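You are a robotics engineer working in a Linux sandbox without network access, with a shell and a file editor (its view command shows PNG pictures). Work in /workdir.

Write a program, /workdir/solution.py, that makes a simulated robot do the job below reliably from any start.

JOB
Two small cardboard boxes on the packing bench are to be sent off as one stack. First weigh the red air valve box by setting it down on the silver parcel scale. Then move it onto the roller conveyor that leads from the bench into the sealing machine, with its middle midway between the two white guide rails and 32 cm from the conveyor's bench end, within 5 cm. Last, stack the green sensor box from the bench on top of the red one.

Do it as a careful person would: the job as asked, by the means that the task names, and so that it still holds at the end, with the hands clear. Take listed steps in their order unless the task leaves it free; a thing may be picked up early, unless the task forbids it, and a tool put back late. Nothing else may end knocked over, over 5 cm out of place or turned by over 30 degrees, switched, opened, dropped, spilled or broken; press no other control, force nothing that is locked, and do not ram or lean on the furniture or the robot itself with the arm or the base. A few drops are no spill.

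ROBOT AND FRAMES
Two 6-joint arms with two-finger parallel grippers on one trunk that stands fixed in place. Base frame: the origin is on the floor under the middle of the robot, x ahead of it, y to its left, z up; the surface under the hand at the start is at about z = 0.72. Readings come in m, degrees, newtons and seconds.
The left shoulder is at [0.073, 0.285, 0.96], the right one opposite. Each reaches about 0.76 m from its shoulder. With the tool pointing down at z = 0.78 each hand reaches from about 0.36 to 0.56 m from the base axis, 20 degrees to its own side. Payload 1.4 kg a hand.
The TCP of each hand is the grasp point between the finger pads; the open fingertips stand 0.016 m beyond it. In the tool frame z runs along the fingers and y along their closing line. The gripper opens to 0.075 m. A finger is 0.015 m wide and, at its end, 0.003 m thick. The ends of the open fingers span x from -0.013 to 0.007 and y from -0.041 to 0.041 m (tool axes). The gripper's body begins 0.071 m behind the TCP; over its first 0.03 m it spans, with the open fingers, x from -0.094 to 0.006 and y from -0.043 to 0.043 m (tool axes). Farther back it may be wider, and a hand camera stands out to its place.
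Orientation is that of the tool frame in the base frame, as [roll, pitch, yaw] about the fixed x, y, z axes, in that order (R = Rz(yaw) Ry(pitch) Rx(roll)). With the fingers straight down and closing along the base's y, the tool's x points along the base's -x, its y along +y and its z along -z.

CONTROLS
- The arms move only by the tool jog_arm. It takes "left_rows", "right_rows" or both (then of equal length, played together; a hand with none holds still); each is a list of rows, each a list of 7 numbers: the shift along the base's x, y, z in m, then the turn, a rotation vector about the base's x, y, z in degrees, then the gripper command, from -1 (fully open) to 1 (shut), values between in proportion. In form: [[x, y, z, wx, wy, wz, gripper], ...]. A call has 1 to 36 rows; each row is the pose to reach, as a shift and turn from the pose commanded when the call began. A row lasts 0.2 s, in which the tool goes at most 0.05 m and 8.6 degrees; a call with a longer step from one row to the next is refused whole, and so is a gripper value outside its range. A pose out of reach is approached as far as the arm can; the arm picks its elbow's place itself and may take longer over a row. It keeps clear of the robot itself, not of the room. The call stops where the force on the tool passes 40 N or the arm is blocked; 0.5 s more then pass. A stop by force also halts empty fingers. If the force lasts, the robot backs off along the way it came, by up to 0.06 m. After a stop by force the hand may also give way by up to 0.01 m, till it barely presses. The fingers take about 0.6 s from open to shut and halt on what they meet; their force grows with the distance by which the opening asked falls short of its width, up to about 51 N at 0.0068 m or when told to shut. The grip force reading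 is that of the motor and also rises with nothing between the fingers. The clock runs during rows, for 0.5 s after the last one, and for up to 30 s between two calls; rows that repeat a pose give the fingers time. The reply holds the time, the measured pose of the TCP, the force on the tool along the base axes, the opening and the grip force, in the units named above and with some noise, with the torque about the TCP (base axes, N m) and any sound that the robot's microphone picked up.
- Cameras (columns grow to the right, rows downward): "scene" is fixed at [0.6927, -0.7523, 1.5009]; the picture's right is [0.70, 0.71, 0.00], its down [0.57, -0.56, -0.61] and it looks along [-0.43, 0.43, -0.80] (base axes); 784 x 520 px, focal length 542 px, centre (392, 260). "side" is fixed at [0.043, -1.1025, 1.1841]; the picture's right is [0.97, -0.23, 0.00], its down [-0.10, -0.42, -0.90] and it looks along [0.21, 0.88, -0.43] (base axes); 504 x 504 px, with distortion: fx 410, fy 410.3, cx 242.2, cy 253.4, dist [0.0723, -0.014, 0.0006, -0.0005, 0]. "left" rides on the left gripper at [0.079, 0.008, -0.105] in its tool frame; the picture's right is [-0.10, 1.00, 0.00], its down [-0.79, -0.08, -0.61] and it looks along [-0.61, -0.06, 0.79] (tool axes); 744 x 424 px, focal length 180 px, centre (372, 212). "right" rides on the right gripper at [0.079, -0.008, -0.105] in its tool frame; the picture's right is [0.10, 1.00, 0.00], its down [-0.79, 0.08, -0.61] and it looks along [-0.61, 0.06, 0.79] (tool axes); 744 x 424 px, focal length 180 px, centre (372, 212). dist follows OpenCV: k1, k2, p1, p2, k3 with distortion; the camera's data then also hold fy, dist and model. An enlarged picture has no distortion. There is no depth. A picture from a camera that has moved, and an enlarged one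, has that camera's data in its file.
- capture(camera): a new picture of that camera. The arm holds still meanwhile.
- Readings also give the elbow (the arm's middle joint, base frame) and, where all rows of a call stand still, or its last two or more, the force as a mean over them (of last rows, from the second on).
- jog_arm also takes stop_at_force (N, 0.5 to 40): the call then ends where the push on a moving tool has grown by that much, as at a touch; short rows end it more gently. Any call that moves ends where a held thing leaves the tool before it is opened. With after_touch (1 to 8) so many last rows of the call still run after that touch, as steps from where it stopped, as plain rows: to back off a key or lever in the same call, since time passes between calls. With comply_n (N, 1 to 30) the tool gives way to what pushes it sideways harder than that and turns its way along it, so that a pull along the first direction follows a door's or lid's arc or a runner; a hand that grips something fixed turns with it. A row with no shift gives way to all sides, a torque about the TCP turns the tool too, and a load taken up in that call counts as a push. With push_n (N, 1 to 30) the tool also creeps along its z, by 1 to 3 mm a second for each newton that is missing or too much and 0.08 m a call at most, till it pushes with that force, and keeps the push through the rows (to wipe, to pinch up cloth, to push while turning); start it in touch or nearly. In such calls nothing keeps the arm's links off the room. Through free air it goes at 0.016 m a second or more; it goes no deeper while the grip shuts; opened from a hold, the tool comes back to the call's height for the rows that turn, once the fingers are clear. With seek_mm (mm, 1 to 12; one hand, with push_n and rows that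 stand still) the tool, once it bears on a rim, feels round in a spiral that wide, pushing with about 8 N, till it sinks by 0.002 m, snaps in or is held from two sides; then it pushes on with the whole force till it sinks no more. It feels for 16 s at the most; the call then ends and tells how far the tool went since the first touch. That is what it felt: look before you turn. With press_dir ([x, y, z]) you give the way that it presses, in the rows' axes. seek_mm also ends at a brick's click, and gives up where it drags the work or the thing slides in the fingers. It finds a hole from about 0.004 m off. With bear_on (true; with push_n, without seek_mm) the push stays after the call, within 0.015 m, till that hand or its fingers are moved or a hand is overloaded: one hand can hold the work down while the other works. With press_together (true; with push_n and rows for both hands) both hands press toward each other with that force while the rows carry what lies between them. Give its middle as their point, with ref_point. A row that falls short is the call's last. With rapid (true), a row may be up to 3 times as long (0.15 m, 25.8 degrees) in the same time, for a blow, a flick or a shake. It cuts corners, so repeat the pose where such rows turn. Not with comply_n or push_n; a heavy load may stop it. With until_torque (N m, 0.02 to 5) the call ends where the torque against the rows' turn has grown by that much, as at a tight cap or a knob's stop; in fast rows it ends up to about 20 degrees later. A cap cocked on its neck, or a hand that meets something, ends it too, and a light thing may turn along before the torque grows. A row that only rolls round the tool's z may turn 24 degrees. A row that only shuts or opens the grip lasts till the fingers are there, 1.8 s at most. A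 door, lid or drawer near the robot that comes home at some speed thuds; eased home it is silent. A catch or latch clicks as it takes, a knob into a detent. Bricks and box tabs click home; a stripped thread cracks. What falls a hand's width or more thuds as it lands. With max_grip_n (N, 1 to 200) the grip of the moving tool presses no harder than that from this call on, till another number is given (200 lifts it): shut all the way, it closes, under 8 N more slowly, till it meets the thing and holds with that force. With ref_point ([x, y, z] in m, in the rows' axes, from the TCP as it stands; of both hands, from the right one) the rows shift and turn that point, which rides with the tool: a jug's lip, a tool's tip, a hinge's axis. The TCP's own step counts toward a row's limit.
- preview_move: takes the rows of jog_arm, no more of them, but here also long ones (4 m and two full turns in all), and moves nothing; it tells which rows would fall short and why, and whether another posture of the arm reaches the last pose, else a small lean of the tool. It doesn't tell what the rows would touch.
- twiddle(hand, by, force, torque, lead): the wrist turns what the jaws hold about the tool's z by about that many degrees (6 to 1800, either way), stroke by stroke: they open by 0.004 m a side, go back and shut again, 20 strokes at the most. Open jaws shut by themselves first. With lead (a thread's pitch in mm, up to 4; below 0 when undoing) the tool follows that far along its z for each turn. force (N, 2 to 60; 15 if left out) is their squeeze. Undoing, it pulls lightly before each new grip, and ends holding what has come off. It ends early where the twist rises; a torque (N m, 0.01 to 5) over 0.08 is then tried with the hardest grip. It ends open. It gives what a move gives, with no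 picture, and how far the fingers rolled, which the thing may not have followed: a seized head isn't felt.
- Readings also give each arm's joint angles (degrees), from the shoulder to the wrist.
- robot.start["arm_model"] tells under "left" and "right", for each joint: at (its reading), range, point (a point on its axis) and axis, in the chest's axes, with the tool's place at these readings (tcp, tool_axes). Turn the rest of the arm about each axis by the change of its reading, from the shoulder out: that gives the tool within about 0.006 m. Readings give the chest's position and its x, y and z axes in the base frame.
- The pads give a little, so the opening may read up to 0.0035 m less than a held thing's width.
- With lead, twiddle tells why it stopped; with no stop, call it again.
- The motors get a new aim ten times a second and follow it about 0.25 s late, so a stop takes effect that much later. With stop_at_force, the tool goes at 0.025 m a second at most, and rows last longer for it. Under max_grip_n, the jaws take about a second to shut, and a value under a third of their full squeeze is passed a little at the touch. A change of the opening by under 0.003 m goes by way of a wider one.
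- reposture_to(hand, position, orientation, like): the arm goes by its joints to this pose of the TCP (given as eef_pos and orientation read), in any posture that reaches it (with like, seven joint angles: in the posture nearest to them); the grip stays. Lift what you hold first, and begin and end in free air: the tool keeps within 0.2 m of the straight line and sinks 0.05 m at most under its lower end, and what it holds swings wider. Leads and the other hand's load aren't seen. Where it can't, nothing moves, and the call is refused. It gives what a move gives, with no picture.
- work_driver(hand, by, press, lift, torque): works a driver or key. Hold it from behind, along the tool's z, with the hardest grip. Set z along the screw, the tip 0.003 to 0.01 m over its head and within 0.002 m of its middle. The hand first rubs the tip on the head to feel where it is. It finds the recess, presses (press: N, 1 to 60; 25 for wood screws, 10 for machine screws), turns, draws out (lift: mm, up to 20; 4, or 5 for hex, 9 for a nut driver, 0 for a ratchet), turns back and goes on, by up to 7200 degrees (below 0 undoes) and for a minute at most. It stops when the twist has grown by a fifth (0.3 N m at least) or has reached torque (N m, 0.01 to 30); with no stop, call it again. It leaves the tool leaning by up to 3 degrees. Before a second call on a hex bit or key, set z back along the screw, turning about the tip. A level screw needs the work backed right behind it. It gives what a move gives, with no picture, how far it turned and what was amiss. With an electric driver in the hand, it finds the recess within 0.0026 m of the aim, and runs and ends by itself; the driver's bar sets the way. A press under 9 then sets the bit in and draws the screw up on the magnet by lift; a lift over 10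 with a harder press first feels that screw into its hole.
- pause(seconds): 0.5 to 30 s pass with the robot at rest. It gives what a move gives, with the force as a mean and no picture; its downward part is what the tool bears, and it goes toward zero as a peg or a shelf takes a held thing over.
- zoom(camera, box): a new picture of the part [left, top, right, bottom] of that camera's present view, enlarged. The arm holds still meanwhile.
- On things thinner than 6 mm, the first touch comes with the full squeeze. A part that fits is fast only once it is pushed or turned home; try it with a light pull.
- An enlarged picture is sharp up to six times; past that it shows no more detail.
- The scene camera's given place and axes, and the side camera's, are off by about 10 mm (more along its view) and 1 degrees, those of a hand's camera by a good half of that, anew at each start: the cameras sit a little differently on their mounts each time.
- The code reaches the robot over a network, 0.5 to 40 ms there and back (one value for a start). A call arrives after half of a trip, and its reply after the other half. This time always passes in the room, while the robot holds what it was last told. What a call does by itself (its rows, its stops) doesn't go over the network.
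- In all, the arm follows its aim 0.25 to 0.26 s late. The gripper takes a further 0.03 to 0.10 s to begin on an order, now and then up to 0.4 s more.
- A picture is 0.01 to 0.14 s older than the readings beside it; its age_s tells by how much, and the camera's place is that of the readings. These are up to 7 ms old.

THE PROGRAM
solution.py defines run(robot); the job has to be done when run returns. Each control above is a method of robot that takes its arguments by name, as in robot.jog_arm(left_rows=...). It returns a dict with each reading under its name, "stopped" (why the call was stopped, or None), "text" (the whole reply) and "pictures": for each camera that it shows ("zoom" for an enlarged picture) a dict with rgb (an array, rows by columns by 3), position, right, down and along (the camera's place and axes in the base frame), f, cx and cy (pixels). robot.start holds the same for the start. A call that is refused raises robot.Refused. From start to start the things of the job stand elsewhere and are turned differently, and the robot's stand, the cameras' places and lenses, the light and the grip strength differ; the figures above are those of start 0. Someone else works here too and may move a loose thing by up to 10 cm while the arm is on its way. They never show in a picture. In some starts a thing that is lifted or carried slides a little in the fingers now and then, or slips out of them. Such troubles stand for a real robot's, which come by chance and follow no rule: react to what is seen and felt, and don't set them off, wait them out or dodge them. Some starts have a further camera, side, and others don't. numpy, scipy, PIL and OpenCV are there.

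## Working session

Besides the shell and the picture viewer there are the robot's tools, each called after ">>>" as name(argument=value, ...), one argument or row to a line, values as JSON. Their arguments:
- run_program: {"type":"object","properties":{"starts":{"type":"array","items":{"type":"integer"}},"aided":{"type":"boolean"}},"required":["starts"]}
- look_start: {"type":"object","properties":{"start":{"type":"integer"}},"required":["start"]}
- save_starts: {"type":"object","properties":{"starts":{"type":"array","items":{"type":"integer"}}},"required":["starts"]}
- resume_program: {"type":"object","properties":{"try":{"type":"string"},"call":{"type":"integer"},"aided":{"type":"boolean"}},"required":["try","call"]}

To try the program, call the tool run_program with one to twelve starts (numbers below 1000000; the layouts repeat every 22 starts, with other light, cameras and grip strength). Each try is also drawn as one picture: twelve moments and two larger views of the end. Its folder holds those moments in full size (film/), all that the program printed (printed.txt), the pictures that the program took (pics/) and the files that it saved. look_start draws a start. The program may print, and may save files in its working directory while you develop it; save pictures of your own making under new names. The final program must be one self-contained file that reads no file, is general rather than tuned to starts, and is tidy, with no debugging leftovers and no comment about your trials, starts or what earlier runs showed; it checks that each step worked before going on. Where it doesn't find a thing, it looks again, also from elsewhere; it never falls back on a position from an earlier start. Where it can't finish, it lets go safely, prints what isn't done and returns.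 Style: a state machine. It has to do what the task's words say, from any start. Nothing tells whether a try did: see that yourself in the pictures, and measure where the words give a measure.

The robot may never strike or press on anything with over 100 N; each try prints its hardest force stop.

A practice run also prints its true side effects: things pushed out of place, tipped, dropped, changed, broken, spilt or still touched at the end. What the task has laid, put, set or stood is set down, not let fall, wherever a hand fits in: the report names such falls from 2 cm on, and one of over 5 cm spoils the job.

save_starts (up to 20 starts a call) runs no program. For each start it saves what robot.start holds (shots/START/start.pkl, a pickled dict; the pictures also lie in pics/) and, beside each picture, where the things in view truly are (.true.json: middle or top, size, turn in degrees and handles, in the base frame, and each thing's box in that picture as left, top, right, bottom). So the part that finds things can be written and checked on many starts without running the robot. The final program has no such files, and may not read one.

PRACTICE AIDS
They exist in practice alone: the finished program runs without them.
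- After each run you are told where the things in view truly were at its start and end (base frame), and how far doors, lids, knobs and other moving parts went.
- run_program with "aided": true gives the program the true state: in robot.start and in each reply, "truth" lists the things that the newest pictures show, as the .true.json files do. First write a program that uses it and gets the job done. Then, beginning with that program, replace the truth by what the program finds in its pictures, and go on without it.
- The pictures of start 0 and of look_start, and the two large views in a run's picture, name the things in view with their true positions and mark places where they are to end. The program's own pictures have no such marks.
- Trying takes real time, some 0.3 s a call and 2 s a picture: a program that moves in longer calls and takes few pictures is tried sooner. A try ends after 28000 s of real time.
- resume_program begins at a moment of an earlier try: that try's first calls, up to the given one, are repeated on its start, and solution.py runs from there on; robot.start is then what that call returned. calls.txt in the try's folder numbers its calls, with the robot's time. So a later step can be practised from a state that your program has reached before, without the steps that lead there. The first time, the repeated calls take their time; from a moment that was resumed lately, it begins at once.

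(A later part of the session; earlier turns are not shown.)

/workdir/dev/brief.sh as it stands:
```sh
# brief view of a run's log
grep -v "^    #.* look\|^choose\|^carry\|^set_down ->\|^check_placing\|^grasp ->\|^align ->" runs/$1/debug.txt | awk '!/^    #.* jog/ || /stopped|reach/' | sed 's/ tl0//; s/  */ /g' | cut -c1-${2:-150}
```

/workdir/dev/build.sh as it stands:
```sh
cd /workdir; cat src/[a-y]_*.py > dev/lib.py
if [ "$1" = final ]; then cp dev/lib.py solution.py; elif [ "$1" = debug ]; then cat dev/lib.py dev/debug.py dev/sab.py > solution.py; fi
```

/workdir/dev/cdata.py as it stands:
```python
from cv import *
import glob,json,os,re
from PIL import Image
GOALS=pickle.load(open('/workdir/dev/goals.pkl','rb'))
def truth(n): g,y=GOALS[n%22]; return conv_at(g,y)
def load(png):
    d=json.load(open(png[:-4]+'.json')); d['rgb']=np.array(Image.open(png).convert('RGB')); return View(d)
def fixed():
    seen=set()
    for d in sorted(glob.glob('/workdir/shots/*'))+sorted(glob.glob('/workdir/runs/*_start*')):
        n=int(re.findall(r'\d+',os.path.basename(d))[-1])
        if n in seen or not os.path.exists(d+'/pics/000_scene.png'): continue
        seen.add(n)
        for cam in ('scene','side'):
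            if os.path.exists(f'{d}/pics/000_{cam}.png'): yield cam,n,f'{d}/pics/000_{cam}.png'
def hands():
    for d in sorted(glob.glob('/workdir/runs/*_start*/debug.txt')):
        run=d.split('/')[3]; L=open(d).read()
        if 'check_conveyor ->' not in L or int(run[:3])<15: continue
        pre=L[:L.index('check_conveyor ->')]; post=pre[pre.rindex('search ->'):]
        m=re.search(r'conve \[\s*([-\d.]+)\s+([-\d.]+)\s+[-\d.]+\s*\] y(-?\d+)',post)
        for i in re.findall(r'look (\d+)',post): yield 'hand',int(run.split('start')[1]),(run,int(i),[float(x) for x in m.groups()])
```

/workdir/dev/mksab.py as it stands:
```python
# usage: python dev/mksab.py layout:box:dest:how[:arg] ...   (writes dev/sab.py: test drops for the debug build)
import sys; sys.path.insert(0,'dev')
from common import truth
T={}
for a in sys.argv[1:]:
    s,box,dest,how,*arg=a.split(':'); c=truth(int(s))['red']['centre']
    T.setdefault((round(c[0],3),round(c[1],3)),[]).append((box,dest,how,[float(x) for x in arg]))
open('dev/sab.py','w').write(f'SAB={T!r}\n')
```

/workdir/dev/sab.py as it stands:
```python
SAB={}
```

```bash
cd /workdir && python dev/t_g2.py 39; grep -n -B14 -A6 "^recover ->" runs/039_start1105/debug.txt | sed 's/  */ /g' | cut -c1-200
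```

```text
039_start1051 red grasp offsets [ 4.6 -0.8  0.5 -0.3] z [752] dF [-0.2]
039_start1051 red grasp offsets [ 3.1 -3.5 -0.9 -0.6] z [773, 769] dF [1.7 0.4]
039_start1051 gre grasp offsets [ 0.2 -1.9 -0.8 -0.5] z [753] dF [1.2]
039_start1056 red grasp offsets [ 1.5 -1.8  0.2  1.9] z [746] dF [-0.4]
039_start1056 red grasp offsets [ 1.3  1.  -0.5  1.2] z [768] dF [0.1]
039_start1056 gre grasp offsets [-3.  -3.8 -4.2 -5.1] z [755, 756] dF [-0.8 -2.1]
039_start1058 red back_off offsets [-3.8] z [] dF []
039_start1058 red grasp offsets [-10.3  -0.1   0.3  -2. ] z [748] dF [0.5]
039_start1058 red grasp offsets [ 1.4 -2.8 -2.7  0.2] z [759, 761] dF [-2.  -4.5]
039_start1058 gre grasp offsets [ 3.6 -0.7 -0.6  0.3] z [744] dF [0.5]
039_start1082 red grasp offsets [-7.7 -1.1  2.1 -4.9] z [745] dF [-1.1]
039_start1082 red grasp offsets [-1.5  0.6 -1.7 -1.7] z [764] dF [0.1]
039_start1082 gre grasp offsets [-3.1  0.7  0.5 -1.7] z [750, 751] dF [-1.1 -2.4]
039_start1088 red grasp offsets [-1.  -0.1 -0.5  2.3] z [745, 745] dF [1.8 2.9]
039_start1088 red grasp offsets [ 4.3  0.8  0.9 -1.6] z [764] dF [-1.1]
039_start1088 gre grasp offsets [-0.4  1.2  0.7  0.7] z [745] dF [0.]
039_start1105 red grasp offsets [-1.8 -0.1  0.8  2.5] z [752] dF [0.2]
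039_start1105 red grasp offsets [0.4 1.4 1.7 3.2] z [747] dF [0.7]
039_start1105 red grasp offsets [-2.  -1.  -0.2 -0.4] z [771, 760, 761, 759] dF [ 1.2  1.6  0.4 -0.6]
039_start1105 gre grasp offsets [ 0.4 -0.3  0.  -0.6] z [745] dF [1.6]
039_start1112 red grasp offsets [-4.5  0.1 -0.5 -3.4] z [753, 748] dF [4.2 2. ]
039_start1112 red grasp offsets [-0.5 -0.6 -3.2 -0.6] z [751] dF [0.5]
039_start1112 red grasp offsets [-4.9 -0.9 -1.7 -0.3] z [768, 767, 767, 768] dF [ 1.8 -0.3 -1.3 -2.4]
039_start1112 gre grasp offsets [ 0.1 -1.2 -2.3 -1.4] z [747] dF [-0.1]
039_start1119 red grasp offsets [ 6.3 -0.3 -1.2  0.4] z [741, 743] dF [ 1.5 -1. ]
039_start1119 red grasp offsets [ 2.2  2.5 -0.5 -1.5] z [759] dF [-1.8]
039_start1119 gre grasp offsets [-6.7 -0.9  1.5  1. ] z [744] dF [1.5]
29- #14 look 4 l fq0.94
30- sight True red b [383.3 222.2 747. ] y-16 l0 q [99.9 99.9] tilt [-1.1 -3. 0. ] sag 2.5
31- #15 jog l 2 p [406.3 213.8 795.9] F [2.1 0. 1.3] o 75.0 0.0 
32- #16 look 5 l fq0.94
33- sight True red b [383.2 222.3 747. ] y-16 l0 q [99.2 99.2] tilt [-1.3 -2.9 0. ] sag 2.8
34-align -> grasp 
35- #17 jog l 8 p [403.7 215.4 752.2] F [1. 0.2 1.5] o 75.0 0.2 
36- #18 look 6 l fq0.94
37- sight True red b [382.5 225. 747. ] y-16 l0 q [87.9 87.9] tilt [-2. -2.7 0. ] sag 2.6
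38- #19 jog l 3 p [403.5 216.3 751.4] F [ 3.1 -0.8 2.4] o 60.2 26.8 
39- #20 jog l 3 p [401.1 216.5 777. ] F [-2.9 1. -4.2] o 60.2 27.3 
40- #21 jog l 1 p [400.7 216.6 800.4] F [ 7.1 -1. -2.1] o 50.7 0.1 
41- #22 look 7 l fq0.94
42- #24 jog l 3 p [400.8 217. 801.2] F [ 1. 0. -1.6] o 75.0 0.0 
43:recover -> look_again 
44- #25 jog l 5 p [324.7 236.3 897. ] F [ 3.8 -1.1 1.8] o 75.0 0.0 
45- #26 look 8 l fq0.95
46- near red b 0.99 [383.1 216.5 744.4]
47-look_again -> choose red b [380.5 220.5 747. ] y-18 l0 green [312.2 389.1 742. ] y-96 l0 scale [566.4 311.6 740. ] y90 l0 conve [ 533.1 -124.7 720. ] y90 l0 
48-choose -> approach 
49- #27 jog l 4 p [398.9 217.5 846.2] F [-3.2 0.7 1.3] o 75.0 0.1 
--
86- target [571. 303.3 765. ] 105 scale
87- #48 jog l 3 p [564.4 325.9 777.9] F [-3.3 -1. -1.7] o 59.8 29.3 
88- #49 jog l 5 p [568.8 324.9 767.2] F [ 8.7 0.9 -0.5] o 59.8 29.4 
89- #50 jog l 3 p [568.3 325.4 764.9] F [-6.8 -2. 1.9] o 59.8 29.3 
90- #51 jog l 2 p [566.8 325.2 765.5] F [-6. -0.5 -0.5] o 59.8 29.4 
91- #52 jog l 3 p [567.2 325.3 765.5] F [-2.1 -0.9 0.2] o 74.9 0.1 
92- #53 jog l 7 p [553.5 324.7 853.2] F [-8.2 -2.2 -2. ] o 74.9 0.1 
93-set_down -> check_placing 
94- #55 look 17 l fq0.95
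95- sight True red b [574.1 305.2 765. ] y106 l0 q [86.3 86.3] tilt [ 1.4 -3.8 0. ] sag 0.6
96-check_placing -> choose 
97-choose -> approach 
98- #56 jog l 24 p [530.4 343.4 866.2] F [3.2 0.6 0.2] o 74.9 0.0 ['left hand out of reach, approa:row 20 (row 20: joint 4 at its end (1 is at the shoulder); short by 0.008 m and ']
99- #58 jog l 3 p [530.4 343.5 866.1] F [2.1 0.6 0.8] o 74.9 0.0 
100:recover -> choose 
101-choose -> approach 
102- #59 jog l 6 p [561.9 347.1 867.1] F [-1.2 -0.7 1.4] o 74.9 0.1 
103- #60 look 18 l fq0.95
104- sight True red b [575.8 302.6 765. ] y105 l0 q [98.9 98.9] tilt [ 1.2 -2. 0. ] sag -0.2
105-approach -> align hold [-0. -0. -1.] [180. 0. -50.]
106- #61 jog l 1 p [564.1 345.8 851.8] F [10.9 3.9 -0.1] o 74.9 0.1 
```

```bash
cd /workdir && python dev/mksab.py 7:red:any:lie 4:green:any:end 10:green:red:red:0.03:0.02:30 11:red:conv:conv:-0.2:0.05:70 0:conv:x:x:0.0615:0 18:red:scale:scale:0.08:0.05:20 && cat dev/sab.py && sh dev/build.sh debug
```

```text
SAB={(0.483, -0.136): [('red', 'any', 'lie', [])], (0.417, -0.289): [('green', 'any', 'end', [])], (0.478, -0.267): [('green', 'red', 'red', [0.03, 0.02, 30.0])], (0.381, -0.22): [('red', 'conv', 'conv', [-0.2, 0.05, 70.0])], (0.392, -0.288): [('conv', 'x', 'x', [0.0615, 0.0])], (0.466, -0.215): [('red', 'scale', 'scale', [0.08, 0.05, 20.0])]}
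```

>>> run_program(
  starts=[7,4,10,11,0,18],
  aided=true,
)

```text
start 7: the program ran to its end; ended at 302 s after 267 calls; force stops 0; side effects: none; picture: runs/040_start7/film.png
truly, at the start (base frame, m): parts pack middle [0.483, -0.136, 0.747], turned -10.0 degrees; parcel scale pan top [0.462, -0.451, 0.74], turned 90.0 degrees; infeed conveyor top [0.025, -0.537, 0.72], turned 90.0 degrees; parts pack middle [0.437, -0.256, 0.742], turned 17.0 degrees; measuring jug middle [0.45, 0.18, 0.794], turned 70.0 degrees; spray bottle trigger middle [0.596, 0.557, 0.947], turned to -0.0 degrees (shut 0.0, open 20.0); pen pot middle [0.43, 0.59, 0.771], turned 90.0 degrees; parcel scale middle [0.48, -0.451, 0.731], turned 90.0 degrees; first infeed roller middle [0.308, -0.568, 0.698], turned to 0.0 degrees (shut 0.0, open 360.0); second infeed roller middle [0.247, -0.568, 0.698], turned to 0.0 degrees (shut 0.0, open 360.0); third infeed roller middle [0.185, -0.568, 0.698], turned to 0.0 degrees (shut 0.0, open 360.0); dispatch card middle [0.635, 0.35, 0.723], turned 86.0 degrees; spray bottle middle [0.63, 0.57, 0.857], turned 20.0 degrees; fourth infeed roller middle [0.124, -0.568, 0.698], turned to 0.0 degrees (shut 0.0, open 360.0); parcel scale tare button middle [0.566, -0.396, 0.741], slid to -0.0 (shut 0.0, open 0.002); fifth infeed roller middle [0.062, -0.568, 0.698], turned to 0.0 degrees (shut 0.0, open 360.0)
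truly, at the end (base frame, m): parts pack middle [0.028, -0.536, 0.745], turned 1.0 degrees; parcel scale pan top [0.462, -0.451, 0.74], turned 90.0 degrees; infeed conveyor top [0.025, -0.537, 0.72], turned 90.0 degrees; parts pack middle [0.025, -0.539, 0.79], turned 0.0 degrees; pen pot middle [0.43, 0.59, 0.771], turned 90.0 degrees; parcel scale middle [0.48, -0.451, 0.731], turned 90.0 degrees; measuring jug middle [0.45, 0.18, 0.794], turned 70.0 degrees; spray bottle trigger middle [0.596, 0.557, 0.947], turned to -0.0 degrees (shut 0.0, open 20.0); parcel scale tare button middle [0.566, -0.396, 0.741], slid to -0.0 (shut 0.0, open 0.002); second infeed roller middle [0.247, -0.568, 0.698], turned to 0.0 degrees (shut 0.0, open 360.0); first infeed roller middle [0.308, -0.568, 0.698], turned to 0.0 degrees (shut 0.0, open 360.0); third infeed roller middle [0.185, -0.568, 0.698], turned to 0.0 degrees (shut 0.0, open 360.0); fourth infeed roller middle [0.124, -0.568, 0.698], turned to 0.0 degrees (shut 0.0, open 360.0); spray bottle middle [0.63, 0.57, 0.857], turned 20.0 degrees
truly, parts that move: spray bottle trigger turns from 0 (shut) to 20 (open) degrees: -0 at the start, -0 to -0 on the way, -0 at the end; first infeed roller turns from 0 (shut) to 360 (open) degrees: 0 at the start, 0 to 0 on the way, 0 at the end; second infeed roller turns from 0 (shut) to 360 (open) degrees: 0 at the start, 0 to 0 on the way, 0 at the end; third infeed roller turns from 0 (shut) to 360 (open) degrees: 0 at the start, 0 to 0 on the way, 0 at the end; fourth infeed roller turns from 0 (shut) to 360 (open) degrees: 0 at the start, 0 to 0 on the way, 0 at the end; parcel scale tare button slides from 0 (shut) to 2 (open) mm: -0 at the start, -0 to -0 on the way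, -0 at the end; fifth infeed roller turns from 0 (shut) to 360 (open) degrees: 0 at the start, 0 to 0 on the way, 0 at the end; sixth infeed roller turns from 0 (shut) to 360 (open) degrees: 0 at the start, 0 to 0 on the way, 0 at the end
regrip: stopped in row 1 (right hand): the held thing left the tool; the commanded pose is now the measured one
The red box has left the hand.
regrip: stopped in row 1 (right hand): the held thing left the tool; the commanded pose is now the measured one
The red box has left the hand.
The red box is weighed.
Done: the red box is weighed and lies on the conveyor, with the green box on top.

start 4: the program ran to its end; ended at 899 s after 761 calls; force stops 1, the hardest at 40 N; side effects: none; picture: runs/040_start4/film.png
truly, at the start (base frame, m): parts pack middle [0.417, -0.289, 0.747], turned 93.0 degrees; parcel scale pan top [0.423, -0.5, 0.74], turned 90.0 degrees; infeed conveyor top [0.025, -0.536, 0.72], turned 90.0 degrees; parts pack middle [0.548, -0.278, 0.742], turned 168.0 degrees; measuring jug middle [0.45, 0.18, 0.794], turned 70.0 degrees; parcel scale middle [0.441, -0.5, 0.731], turned 90.0 degrees; second infeed roller middle [0.247, -0.568, 0.698], turned to 0.0 degrees (shut 0.0, open 360.0); third infeed roller middle [0.185, -0.568, 0.698], turned to 0.0 degrees (shut 0.0, open 360.0); first infeed roller middle [0.308, -0.568, 0.698], turned to 0.0 degrees (shut 0.0, open 360.0); fourth infeed roller middle [0.124, -0.568, 0.698], turned to 0.0 degrees (shut 0.0, open 360.0); parcel scale tare button middle [0.527, -0.445, 0.741], slid to -0.0 (shut 0.0, open 0.002); fifth infeed roller middle [0.062, -0.568, 0.698], turned to 0.0 degrees (shut 0.0, open 360.0)
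truly, at the end (base frame, m): parts pack middle [0.04, -0.502, 0.745], turned 0.0 degrees; parcel scale pan top [0.423, -0.5, 0.74], turned 90.0 degrees; infeed conveyor top [0.025, -0.536, 0.72], turned 90.0 degrees; parts pack middle [0.529, -0.282, 0.742], turned -32.0 degrees; fifth infeed roller middle [0.062, -0.568, 0.698], turned to 0.8 degrees (shut 0.0, open 360.0); sixth infeed roller middle [0.001, -0.568, 0.698], turned to 5.5 degrees (shut 0.0, open 360.0); fourth infeed roller middle [0.124, -0.568, 0.698], turned to 0.0 degrees (shut 0.0, open 360.0); seventh infeed roller middle [-0.061, -0.568, 0.698], turned to 0.0 degrees (shut 0.0, open 360.0); third infeed roller middle [0.185, -0.568, 0.698], turned to 0.0 degrees (shut 0.0, open 360.0); eighth infeed roller middle [-0.122, -0.568, 0.698], turned to 0.0 degrees (shut 0.0, open 360.0); second infeed roller middle [0.247, -0.568, 0.698], turned to 0.0 degrees (shut 0.0, open 360.0); ninth infeed roller middle [-0.183, -0.568, 0.698], turned to 0.0 degrees (shut 0.0, open 360.0); first infeed roller middle [0.308, -0.568, 0.698], turned to 0.0 degrees (shut 0.0, open 360.0); tenth infeed roller middle [-0.245, -0.568, 0.698], turned to 0.0 degrees (shut 0.0, open 360.0); pen pot middle [0.43, 0.59, 0.771], turned 90.0 degrees; eleventh infeed roller middle [-0.306, -0.568, 0.698], turned to 0.0 degrees (shut 0.0, open 360.0)
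truly, parts that move: second infeed roller turns from 0 (shut) to 360 (open) degrees: 0 at the start, 0 to 0 on the way, 0 at the end; third infeed roller turns from 0 (shut) to 360 (open) degrees: 0 at the start, 0 to 0 on the way, 0 at the end; first infeed roller turns from 0 (shut) to 360 (open) degrees: 0 at the start, 0 to 0 on the way, 0 at the end; fourth infeed roller turns from 0 (shut) to 360 (open) degrees: 0 at the start, 0 to 0 on the way, 0 at the end; parcel scale tare button slides from 0 (shut) to 2 (open) mm: -0 at the start, -0 to -0 on the way, -0 at the end; fifth infeed roller turns from 0 (shut) to 360 (open) degrees: 0 at the start, 0 to 0.8 on the way, 0.8 at the end; spray bottle trigger turns from 0 (shut) to 20 (open) degrees: -0 at the start, -0 to -0 on the way, -0 at the end; sixth infeed roller turns from 0 (shut) to 360 (open) degrees: 0 at the start, 0 to 5.5 on the way, 5.5 at the end
The red box is weighed.
carry: stopped in row 24 (right hand): the held thing left the tool; the commanded pose is now the measured one
The green box has left the hand.
grasp: stopped in row 1 (right hand): the held thing left the tool; the commanded pose is now the measured one
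The green box has left the hand.
give_up: the arm fell short
Not done: stacking the green box on it

start 10: the program ran to its end; ended at 162 s after 134 calls; force stops 0; side effects: none; picture: runs/040_start10/film.png
truly, at the start (base frame, m): parts pack middle [0.478, -0.267, 0.747], turned -65.0 degrees; parcel scale pan top [0.562, -0.457, 0.74], turned 90.0 degrees; infeed conveyor top [0.125, -0.537, 0.72], turned 90.0 degrees; parts pack middle [0.661, -0.25, 0.742], turned -166.0 degrees; measuring jug middle [0.55, 0.18, 0.794], turned 70.0 degrees; third infeed roller middle [0.285, -0.568, 0.698], turned to 0.0 degrees (shut 0.0, open 360.0); fourth infeed roller middle [0.224, -0.568, 0.698], turned to 0.0 degrees (shut 0.0, open 360.0); second infeed roller middle [0.347, -0.568, 0.698], turned to 0.0 degrees (shut 0.0, open 360.0); fifth infeed roller middle [0.162, -0.568, 0.698], turned to 0.0 degrees (shut 0.0, open 360.0); first infeed roller middle [0.408, -0.568, 0.698], turned to 0.0 degrees (shut 0.0, open 360.0); sixth infeed roller middle [0.101, -0.568, 0.698], turned to 0.0 degrees (shut 0.0, open 360.0); parcel scale middle [0.58, -0.457, 0.731], turned 90.0 degrees; seventh infeed roller middle [0.039, -0.568, 0.698], turned to 0.0 degrees (shut 0.0, open 360.0)
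truly, at the end (base frame, m): parts pack middle [0.13, -0.534, 0.745], turned -1.0 degrees; parcel scale pan top [0.562, -0.457, 0.74], turned 90.0 degrees; parts pack middle [0.132, -0.535, 0.79], turned -2.0 degrees; third infeed roller middle [0.285, -0.568, 0.698], turned to 0.0 degrees (shut 0.0, open 360.0); fourth infeed roller middle [0.224, -0.568, 0.698], turned to 0.0 degrees (shut 0.0, open 360.0); second infeed roller middle [0.347, -0.568, 0.698], turned to 0.0 degrees (shut 0.0, open 360.0); pen pot middle [0.53, 0.59, 0.771], turned 90.0 degrees; fifth infeed roller middle [0.162, -0.568, 0.698], turned to -0.0 degrees (shut 0.0, open 360.0); first infeed roller middle [0.408, -0.568, 0.698], turned to 0.0 degrees (shut 0.0, open 360.0); measuring jug middle [0.55, 0.18, 0.794], turned 70.0 degrees; parcel scale middle [0.58, -0.457, 0.731], turned 90.0 degrees; sixth infeed roller middle [0.101, -0.568, 0.698], turned to 0.0 degrees (shut 0.0, open 360.0)
truly, parts that move: third infeed roller turns from 0 (shut) to 360 (open) degrees: 0 at the start, 0 to 0 on the way, 0 at the end; fourth infeed roller turns from 0 (shut) to 360 (open) degrees: 0 at the start, 0 to 0 on the way, 0 at the end; second infeed roller turns from 0 (shut) to 360 (open) degrees: 0 at the start, 0 to 0 on the way, 0 at the end; fifth infeed roller turns from 0 (shut) to 360 (open) degrees: 0 at the start, 0 to 0 on the way, -0 at the end; first infeed roller turns from 0 (shut) to 360 (open) degrees: 0 at the start, 0 to 0 on the way, 0 at the end; sixth infeed roller turns from 0 (shut) to 360 (open) degrees: 0 at the start, 0 to 0 on the way, 0 at the end; seventh infeed roller turns from 0 (shut) to 360 (open) degrees: 0 at the start, 0 to 0 on the way, 0 at the end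; eighth infeed roller turns from 0 (shut) to 360 (open) degrees: 0 at the start, 0 to 0 on the way, 0 at the end
The red box is weighed.
carry: test drop
The green box has left the hand.
Done: the red box is weighed and lies on the conveyor, with the green box on top.

start 11: the program ran to its end; ended at 569 s after 419 calls; force stops 0; side effects: none; picture: runs/040_start11/film.png
truly, at the start (base frame, m): parts pack middle [0.381, -0.22, 0.747], turned 98.0 degrees; parcel scale pan top [0.426, -0.5, 0.74], turned 90.0 degrees; infeed conveyor top [0.025, -0.537, 0.72], turned 90.0 degrees; parts pack middle [0.542, -0.262, 0.742], turned 35.0 degrees; measuring jug middle [0.45, 0.18, 0.794], turned 70.0 degrees; parcel scale middle [0.444, -0.5, 0.731], turned 90.0 degrees; parcel scale tare button middle [0.53, -0.445, 0.741], slid to -0.0 (shut 0.0, open 0.002); first infeed roller middle [0.308, -0.568, 0.698], turned to 0.0 degrees (shut 0.0, open 360.0); second infeed roller middle [0.247, -0.568, 0.698], turned to 0.0 degrees (shut 0.0, open 360.0); third infeed roller middle [0.185, -0.568, 0.698], turned to 0.0 degrees (shut 0.0, open 360.0); fourth infeed roller middle [0.124, -0.568, 0.698], turned to 0.0 degrees (shut 0.0, open 360.0); fifth infeed roller middle [0.062, -0.568, 0.698], turned to 0.0 degrees (shut 0.0, open 360.0); sixth infeed roller middle [0.001, -0.568, 0.698], turned to 0.0 degrees (shut 0.0, open 360.0)
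truly, at the end (base frame, m): parts pack middle [0.032, -0.541, 0.745], turned 179.0 degrees; parcel scale pan top [0.426, -0.5, 0.74], turned 90.0 degrees; infeed conveyor top [0.025, -0.537, 0.72], turned 90.0 degrees; parts pack middle [0.031, -0.539, 0.79], turned -1.0 degrees; pen pot middle [0.43, 0.59, 0.771], turned 90.0 degrees; measuring jug middle [0.45, 0.18, 0.794], turned 70.0 degrees; parcel scale middle [0.444, -0.5, 0.731], turned 90.0 degrees; spray bottle trigger middle [0.596, 0.557, 0.947], turned to -0.0 degrees (shut 0.0, open 20.0); parcel scale tare button middle [0.53, -0.445, 0.741], slid to -0.0 (shut 0.0, open 0.002); second infeed roller middle [0.247, -0.568, 0.698], turned to 0.0 degrees (shut 0.0, open 360.0); first infeed roller middle [0.308, -0.568, 0.698], turned to 0.0 degrees (shut 0.0, open 360.0); third infeed roller middle [0.185, -0.568, 0.698], turned to 0.1 degrees (shut 0.0, open 360.0); fourth infeed roller middle [0.124, -0.568, 0.698], turned to 1.3 degrees (shut 0.0, open 360.0)
truly, parts that move: parcel scale tare button slides from 0 (shut) to 2 (open) mm: -0 at the start, -0 to -0 on the way, -0 at the end; first infeed roller turns from 0 (shut) to 360 (open) degrees: 0 at the start, 0 to 0 on the way, 0 at the end; second infeed roller turns from 0 (shut) to 360 (open) degrees: 0 at the start, 0 to 0 on the way, 0 at the end; third infeed roller turns from 0 (shut) to 360 (open) degrees: 0 at the start, 0 to 0.1 on the way, 0.1 at the end; fourth infeed roller turns from 0 (shut) to 360 (open) degrees: 0 at the start, 0 to 1.3 on the way, 1.3 at the end; fifth infeed roller turns from 0 (shut) to 360 (open) degrees: 0 at the start, 0 to 0 on the way, 0 at the end; sixth infeed roller turns from 0 (shut) to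 360 (open) degrees: 0 at the start, 0 to 0 on the way, 0 at the end; spray bottle trigger turns from 0 (shut) to 20 (open) degrees: -0 at the start, -0 to -0 on the way, -0 at the end
The red box is weighed.
carry: test drop
The red box has left the hand.
set_down: stopped in row 2 (right hand): the held thing left the tool; the commanded pose is now the measured one
The red box has left the hand.
set_down: stopped in row 7 (right hand): the held thing left the tool; the commanded pose is now the measured one
The red box has left the hand.
regrip: stopped in row 1 (right hand): the held thing left the tool; the commanded pose is now the measured one
The green box has left the hand.
Done: the red box is weighed and lies on the conveyor, with the green box on top.

start 0: the program ran to its end; ended at 251 s after 206 calls; force stops 0; side effects: none; picture: runs/040_start0/film.png
truly, at the start (base frame, m): parts pack middle [0.392, -0.288, 0.747], turned 16.0 degrees; parcel scale pan top [0.462, -0.533, 0.74], turned 90.0 degrees; infeed conveyor top [0.025, -0.536, 0.72], turned 90.0 degrees; parts pack middle [0.614, -0.358, 0.742], turned -100.0 degrees; first infeed roller middle [0.308, -0.568, 0.698], turned to 0.0 degrees (shut 0.0, open 360.0); second infeed roller middle [0.247, -0.568, 0.698], turned to 0.0 degrees (shut 0.0, open 360.0); parcel scale middle [0.48, -0.533, 0.731], turned 90.0 degrees; measuring jug middle [0.45, 0.18, 0.794], turned 70.0 degrees; third infeed roller middle [0.185, -0.568, 0.698], turned to 0.0 degrees (shut 0.0, open 360.0); fourth infeed roller middle [0.124, -0.568, 0.698], turned to 0.0 degrees (shut 0.0, open 360.0); parcel scale tare button middle [0.566, -0.478, 0.741], slid to -0.0 (shut 0.0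, open 0.002); fifth infeed roller middle [0.062, -0.568, 0.698], turned to 0.0 degrees (shut 0.0, open 360.0); sixth infeed roller middle [0.001, -0.568, 0.698], turned to 0.0 degrees (shut 0.0, open 360.0)
truly, at the end (base frame, m): parts pack middle [0.032, -0.538, 0.745], turned 0.0 degrees; parcel scale pan top [0.462, -0.533, 0.74], turned 90.0 degrees; infeed conveyor top [0.025, -0.536, 0.72], turned 90.0 degrees; parts pack middle [0.03, -0.542, 0.79], turned 179.0 degrees; pen pot middle [0.43, 0.59, 0.771], turned 90.0 degrees; measuring jug middle [0.45, 0.18, 0.794], turned 70.0 degrees; spray bottle trigger middle [0.595, 0.558, 0.947], turned to -0.0 degrees (shut 0.0, open 20.0); first infeed roller middle [0.308, -0.568, 0.698], turned to 0.0 degrees (shut 0.0, open 360.0); second infeed roller middle [0.247, -0.568, 0.698], turned to 0.0 degrees (shut 0.0, open 360.0); parcel scale middle [0.48, -0.533, 0.731], turned 90.0 degrees; third infeed roller middle [0.185, -0.568, 0.698], turned to 0.0 degrees (shut 0.0, open 360.0); parcel scale tare button middle [0.566, -0.478, 0.741], slid to -0.0 (shut 0.0, open 0.002); fourth infeed roller middle [0.124, -0.568, 0.698], turned to 0.0 degrees (shut 0.0, open 360.0)
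truly, parts that move: first infeed roller turns from 0 (shut) to 360 (open) degrees: 0 at the start, 0 to 0 on the way, 0 at the end; second infeed roller turns from 0 (shut) to 360 (open) degrees: 0 at the start, 0 to 0 on the way, 0 at the end; third infeed roller turns from 0 (shut) to 360 (open) degrees: 0 at the start, 0 to 0 on the way, 0 at the end; fourth infeed roller turns from 0 (shut) to 360 (open) degrees: 0 at the start, 0 to 0 on the way, 0 at the end; parcel scale tare button slides from 0 (shut) to 2 (open) mm: -0 at the start, -0 to -0 on the way, -0 at the end; fifth infeed roller turns from 0 (shut) to 360 (open) degrees: 0 at the start, 0 to 0.1 on the way, 0.1 at the end; sixth infeed roller turns from 0 (shut) to 360 (open) degrees: 0 at the start, 0 to 0 on the way, 0 at the end; spray bottle trigger turns from 0 (shut) to 20 (open) degrees: -0 at the start, -0 to -0 on the way, -0 at the end
The red box is weighed.
grasp: the arm fell short
approach: the arm fell short
Done: the red box is weighed and lies on the conveyor, with the green box on top.

start 18: the program ran to its end; ended at 160 s after 129 calls; force stops 0; side effects: none; picture: runs/040_start18/film.png
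truly, at the start (base frame, m): parts pack middle [0.466, -0.215, 0.747], turned -12.0 degrees; parcel scale pan top [0.462, -0.431, 0.74], turned 90.0 degrees; infeed conveyor top [0.025, -0.536, 0.72], turned 90.0 degrees; parts pack middle [0.551, -0.085, 0.742], turned -33.0 degrees; measuring jug middle [0.45, 0.18, 0.794], turned 70.0 degrees; parcel scale middle [0.48, -0.431, 0.731], turned 90.0 degrees; second infeed roller middle [0.247, -0.568, 0.698], turned to 0.0 degrees (shut 0.0, open 360.0); first infeed roller middle [0.308, -0.568, 0.698], turned to 0.0 degrees (shut 0.0, open 360.0); third infeed roller middle [0.185, -0.568, 0.698], turned to 0.0 degrees (shut 0.0, open 360.0); parcel scale tare button middle [0.566, -0.376, 0.741], slid to -0.0 (shut 0.0, open 0.002); fourth infeed roller middle [0.124, -0.568, 0.698], turned to 0.0 degrees (shut 0.0, open 360.0)
truly, at the end (base frame, m): parts pack middle [0.029, -0.535, 0.745], turned 0.0 degrees; parcel scale pan top [0.462, -0.431, 0.74], turned 90.0 degrees; parts pack middle [0.031, -0.537, 0.79], turned 180.0 degrees; pen pot middle [0.43, 0.59, 0.771], turned 90.0 degrees; parcel scale middle [0.48, -0.431, 0.731], turned 90.0 degrees; measuring jug middle [0.45, 0.18, 0.794], turned 70.0 degrees; spray bottle trigger middle [0.595, 0.558, 0.947], turned to -0.0 degrees (shut 0.0, open 20.0); parcel scale tare button middle [0.566, -0.376, 0.741], slid to -0.0 (shut 0.0, open 0.002); second infeed roller middle [0.247, -0.568, 0.698], turned to 0.0 degrees (shut 0.0, open 360.0); first infeed roller middle [0.308, -0.568, 0.698], turned to 0.0 degrees (shut 0.0, open 360.0); third infeed roller middle [0.185, -0.568, 0.698], turned to 0.0 degrees (shut 0.0, open 360.0); fourth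 infeed roller middle [0.124, -0.568, 0.698], turned to 0.0 degrees (shut 0.0, open 360.0); spray bottle middle [0.63, 0.57, 0.857], turned 20.0 degrees
truly, parts that move: second infeed roller turns from 0 (shut) to 360 (open) degrees: 0 at the start, 0 to 0 on the way, 0 at the end; first infeed roller turns from 0 (shut) to 360 (open) degrees: 0 at the start, 0 to 0 on the way, 0 at the end; third infeed roller turns from 0 (shut) to 360 (open) degrees: 0 at the start, 0 to 0 on the way, 0 at the end; parcel scale tare button slides from 0 (shut) to 2 (open) mm: -0 at the start, -0 to -0 on the way, -0 at the end; fourth infeed roller turns from 0 (shut) to 360 (open) degrees: 0 at the start, 0 to 0 on the way, 0 at the end; spray bottle trigger turns from 0 (shut) to 20 (open) degrees: -0 at the start, -0 to -0 on the way, -0 at the end; fifth infeed roller turns from 0 (shut) to 360 (open) degrees: 0 at the start, 0 to 0 on the way, 0 at the end; sixth infeed roller turns from 0 (shut) to 360 (open) degrees: 0 at the start, 0 to 0 on the way, 0 at the end
carry: the arm fell short
The red box is weighed.
carry: stopped in row 8 (right hand): the held thing left the tool; the commanded pose is now the measured one
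The green box has left the hand.
Done: the red box is weighed and lies on the conveyor, with the green box on top.
```

```bash
cd /workdir && sh dev/brief.sh 040_start4 130 | grep -v "sight True" | sed -n '14,150p' | cut -c1-125
```

```text
 target [ 410.7 -509.5 765. ] 90 scale
 held [ 0.6 -0.3 -2. ] [ 1.2 -0.6 -0.3] q [78. 78.]
 target [ 406. -508.6 765. ] 75 scale
 held [ 0.4 -0.1 -0.9] [ 0.9 -0.9 -0.2] q [95. 95.]
 confirm True 0.56 scale [ 408.4 -508.2 740. ] y2 l0 err[-14.6 -8.2 0. ] 2.3
 target [ 408.4 -508.2 765. ] 75 scale
approach -> align hold [-0. -0. 0.] [180. 0. 0.]
 held [-1.3 0.5 26.3] [-1.2 -0.6 -0.5] q [96.6 96.6]
 target [ 23.1 -548.5 745. ] 0 conveyor
 target [ 23.1 -548.5 745. ] 0 conveyor
 held [-1.2 -0. 31.2] [ 0.8 -2.8 -0.2] q [98.8 98.8]
 confirm True 0.44 conve [ 4.6 -551. 720. ] y0 l0 err[-20.4 -15. 0. ] 0.4
 target [ 10.8 -550.9 745. ] 0 conveyor
 held [-1.1 -0.1 31.3] [ 0.8 -3. -0.2] q [95.8 95.8]
 confirm True 0.43 conve [ 3.2 -548.5 720. ] y0 l0 err[-21.8 -12.5 0. ] 0.4
 target [ 9.4 -548.5 745. ] 0 conveyor
 near red b 0.99 [ 40.5 -537.7 744.2]
 conv q 0.63 [ 33.1 -538.9 719.7] 0.4
check_delivery -> choose 
approach -> align hold [ 0. -0. 5.1] [180. 0. -40.]
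 held [3. 0. 2.6] [-0.2 40.9 -0.8] q [85.9 85.9]
 target [ 405.8 -298.2 767. ] -119 bench
 target [ 405.8 -298.2 767. ] -119 bench
 held [3.1 0.5 5.1] [-0.1 37.8 -0.9] q [85.7 85.7]
 target [ 405.8 -298.2 767. ] -119 bench
SABOTAGE done
 near green 0.97 [ 416.2 -309.8 764.2]
 find green box scene 0.97
search -> choose red b [ 11.5 -547.3 745. ] y1 l0 err[-21.5 -11.3 0. ] 1.5 green [ 416.2 -309.8 767. ] y65 l90u[-1. -0. 0.] e
 near green 0.92 [ 411. -313.6 770.8]
approach -> choose 
approach -> align hold [5. 0. 6.] [-0. -0. 60.]
 held [-2.8 -0.3 6.2] [ 0.2 -59.8 0.1] q [81.5 81.5]
 target [ 11.5 -547.3 790. ] 1 red box
 #114 jog r 24 p [ 25.6 -655.3 846. ] F [ 1.9 -4.3 -0.8] o 25.0 0.1 stopped in row 24 (right hand): the held thing left the t
recover -> look_again 
 near green 0.83 [ 43. -669.8 743.1]
look_again -> choose red b [ 11.5 -547.3 745. ] y1 l0 err[-21.5 -11.3 0. ] 1.5 green [ 48.5 -666.7 740. ] y22 l0 err[-23.5 -1
approach -> align hold [13.5 -0. 5. ] [-0. 0. 0.]
 held [14.6 -0. 3. ] [-0.2 3.1 -0.4] q [87.5 87.5]
 target [ 11.5 -547.3 790. ] 1 red box
 held [14.2 -0.4 2.8] [ 0.5 2.4 -0.2] q [83.9 83.9]
 held [14.2 -0.3 3.1] [ 0.6 2.3 -0.1] q [84.6 84.6]
 target [ 530.5 -282.5 742. ] 0 bench
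 held [14.2 0.4 9.7] [ 1.8 -6. -0.3] q [82.2 82.2]
 target [ 530.5 -282.5 742. ] -45 bench
 held [13.8 0.6 9.9] [ 1.3 -6.1 -0.4] q [81.1 81.1]
 target [ 530.5 -282.5 742. ] -60 bench
 held [14. 0.6 9.6] [ 1.2 -6.1 -0.4] q [81.9 81.9]
approach -> align hold [-0. -0. 0.] [-0. 0. 0.]
 held [-0.2 0. 1.5] [-0.7 0.2 -0.1] q [97.8 97.8]
 target [ 9.4 -548.5 745. ] 0 conveyor
 target [ 9.4 -548.5 745. ] 0 conveyor
 held [-0.2 0. 1.6] [-0.7 0.2 -0.2] q [97.9 97.9]
 confirm True 0.42 conve [ 7. -540.7 720. ] y0 l0 err[-18. -4.7 0. ] 0.4
 target [ 13.3 -540.7 745. ] 0 conveyor
 near red b 0.99 [ 38.2 -531.2 744.2]
 conv q 0.63 [ 33.1 -538.9 719.7] 0.4
check_delivery -> choose 
approach -> align hold [ 0. -0. 20.] [-0. 0. 0.]
 #196 jog r 1 p [ 529.8 -281. 802.9] F [-4.1 0.5 1.1] o 26.1 0.1 stopped in row 1 (right hand): the held thing left the tool;
recover -> look_again 
 near green 0.93 [ 495. -286.9 727.7]
look_again -> choose red b [ 11.9 -533. 746.4] y0 l7 err[-19.1 -4. 1.4] 2.4 green [ 495. -286.9 727.7] y-62 l8 err[-21. -2.9 
 near green 0.95 [ 498.9 -289.9 730.9]
approach -> align hold [ 0. -0. 23.6] [ 0. 5. -0.]
 near green 0.79 [ 482.1 -260.4 731.5]
 near green 0.91 [ 448.6 -236.1 735. ]
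back_off -> choose 
 near green 0.89 [ 460.5 -231.5 727.3]
approach -> align hold [-0. 0. 12.] [-0. 10. 0.]
 near green 0.78 [ 465.6 -229.9 728.9]
 near green 0.63 [ 467.5 -229.1 728.8]
 held [-0.1 1. 11.2] [ 2.6 0.6 -1. ] q [81.2 81.2]
 target [ 11.9 -533. 791.4] 0 red box
 held [ 0.6 0.7 11. ] [ 2.5 1.3 -1.2] q [79.3 79.3]
 target [ 7.9 -533.6 804.2] 0 red box
 held [-0.7 1.5 11.9] [ 2.4 0.1 -0.4] q [77.5 77.5]
 confirm True 0.99 red b [ 10.9 -529.2 745.9] y1 l8 err[-20.1 -0.2 0.9] 2.8
 target [ 10.9 -529.2 790.9] 1 red box
finish -> finish red b [ 5.5 -520.1 747.5] y1 l10 err[-25.5 8.9 2.5] 2.8 green [ 3. -519.5 790.9] y0 l0 err[-21. 0.5 0.9] 1.1
 near red b 0.63 [ 4.1 -513.1 751. ]
finish -> choose red b [ 4. -513.2 751.1] y0 l11 err[-27. 15.8 6.1] 2.4 green [ -0.8 -517.1 792.5] y2 l0 err[-24.8 2.9 2.5] 3
approach -> align hold [0. 0. 5.] [180. 0. 0.]
 held [ 0.5 -0.2 2.8] [0.6 0.8 0.1] q [90.9 90.9]
 target [ 405.8 -298.2 742. ] 90 bench
 target [ 405.8 -298.2 742. ] 90 bench
 held [ 0.6 -0.2 4.5] [-1.2 -0.5 0. ] q [75.2 75.2]
 target [ 405.8 -298.2 742. ] 90 bench
approach -> align hold [-0. 0. 0.8] [ -0. 0. -10.]
 held [ 0.9 -0.3 0.8] [-0.9 9.9 -0.3] q [93.8 93.8]
 target [ 13.3 -540.7 745. ] 0 conveyor
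 target [ 13.3 -540.7 745. ] 0 conveyor
 held [ 0.9 -0.3 1. ] [-0.9 9.9 -0.4] q [96.3 96.3]
 confirm True 0.38 conve [ 11.1 -540.7 720. ] y0 l0 err[-13.9 -4.7 0. ] 0.4
 target [ 17.4 -540.6 745. ] 0 conveyor
 #288 jog r 5 p [ 17.7 -539.3 755.7] F [-0.2 1.2 5.2] o 60.7 33.1 stopped in row 5 (right hand): the force on the tool change
 #289 jog r 4 p [ 18.1 -533.3 753.8] F [0.3 0.3 4.2] o 60.7 27.0 stopped in row 4 (right hand): the force on the tool changed
 #290 jog r 4 p [ 17.8 -526. 747.3] F [ 0.2 -1.1 -2.9] o 60.7 26.8 stopped in row 4 (right hand): the force on the tool chang
approach -> align hold [-0. -0. 0.] [-0. 0. 0.]
 held [1.7 0.1 0.7] [-0.6 0.9 -0.4] q [96.6 96.6]
 target [ 17.4 -540.6 745. ] 0 conveyor
 target [ 17.4 -540.6 745. ] 0 conveyor
 held [1.7 0. 0.9] [-0.5 0.9 -0.3] q [97. 97.]
 confirm True 0.29 conve [ 11.1 -540.7 720. ] y0 l0 err[-13.9 -4.7 0. ] 0.4
 target [ 17.4 -540.6 745. ] 0 conveyor
 #314 jog r 6 p [ 16.8 -539.1 755. ] F [ 2. -0.7 2. ] o 60.7 30.9 stopped in row 6 (right hand): the force on the tool change
 #315 jog r 4 p [ 16.7 -533.9 752.6] F [-0.2 -0.6 0.1] o 60.7 30.3 stopped in row 4 (right hand): the force on the tool chang
 #316 jog r 4 p [ 17.1 -530.4 751.1] F [ 1. -0.4 3. ] o 60.7 31.4 stopped in row 4 (right hand): the force on the tool change
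 #317 jog r 4 p [ 17.5 -525.9 748.8] F [ 1.2 0. -0.5] o 60.7 30.8 stopped in row 4 (right hand): the force on the tool change
approach -> align hold [-0. -0. 0.] [-0. 0. 0.]
 held [0.7 0.1 2. ] [-1. -0. -0.2] q [96.9 96.9]
 target [ 17.4 -540.6 745. ] 0 conveyor
 target [ 17.4 -540.6 745. ] 0 conveyor
 held [ 0.7 -0. 2.1] [-0.8 -0. -0.2] q [96.9 96.9]
 confirm True 0.23 conve [ 11.1 -540.7 720. ] y0 l0 err[-13.9 -4.7 0. ] 0.4
 target [ 17.4 -540.6 745. ] 0 conveyor
 #342 jog r 6 p [ 16.9 -538.1 755.9] F [ 1.9 -0.6 1.7] o 60.7 28.1 stopped in row 6 (right hand): the force on the tool chang
 #343 jog r 4 p [ 16.5 -533.3 752.9] F [ 0.1 -0.7 -1.4] o 60.7 28.2 stopped in row 4 (right hand): the force on the tool chan
 #344 jog r 4 p [ 17.2 -530.1 751.2] F [ 0.4 -0.1 1.6] o 60.7 27.6 stopped in row 4 (right hand): the force on the tool chang
approach -> align hold [ 0. -0. 0.] [-0. 0. 0.]
 held [-0.3 0.1 1.6] [-1. 0.3 -0.1] q [97.1 97.1]
 target [ 17.4 -540.6 745. ] 0 conveyor
 target [ 17.4 -540.6 745. ] 0 conveyor
 held [-0.3 0. 1.8] [-0.8 0.2 -0.1] q [97. 97.]
 confirm True 0.32 conve [ 10.8 -528.7 720. ] y0 l0 err[-14.2 7.3 0. ] 0.4
 target [ 17.1 -528.6 745. ] 0 conveyor
 #376 jog r 5 p [ 16.7 -527.1 755.6] F [2.6 0. 2.1] o 60.7 28.3 stopped in row 5 (right hand): the force on the tool changed 
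 #377 jog r 4 p [ 16.2 -522.1 752.3] F [-0.5 -1. -1.1] o 60.7 30.8 stopped in row 4 (right hand): the force on the tool chang
 #378 jog r 4 p [ 16.6 -519.8 750.9] F [0.1 0.4 1.6] o 60.7 31.0 stopped in row 4 (right hand): the force on the tool changed
 #379 jog r 4 p [ 16.7 -515.7 748.9] F [ 1.3 0.3 -0.1] o 60.7 31.1 stopped in row 4 (right hand): the force on the tool chang
approach -> align hold [ 0. -0. 3.6] [-0. 5. 0.]
 held [1.4 0.6 4.3] [ 1.8 0.2 -0.1] q [88.6 88.6]
 target [ 17.1 -528.6 745. ] 0 conveyor
 target [ 17.1 -528.6 745. ] 0 conveyor
 held [1.3 0.4 4.5] [ 2.1 0.2 -0.1] q [91.3 91.3]
 confirm True 0.33 conve [ 12.1 -530. 720. ] y0 l0 err[-12.9 6. 0. ] 0.4
```

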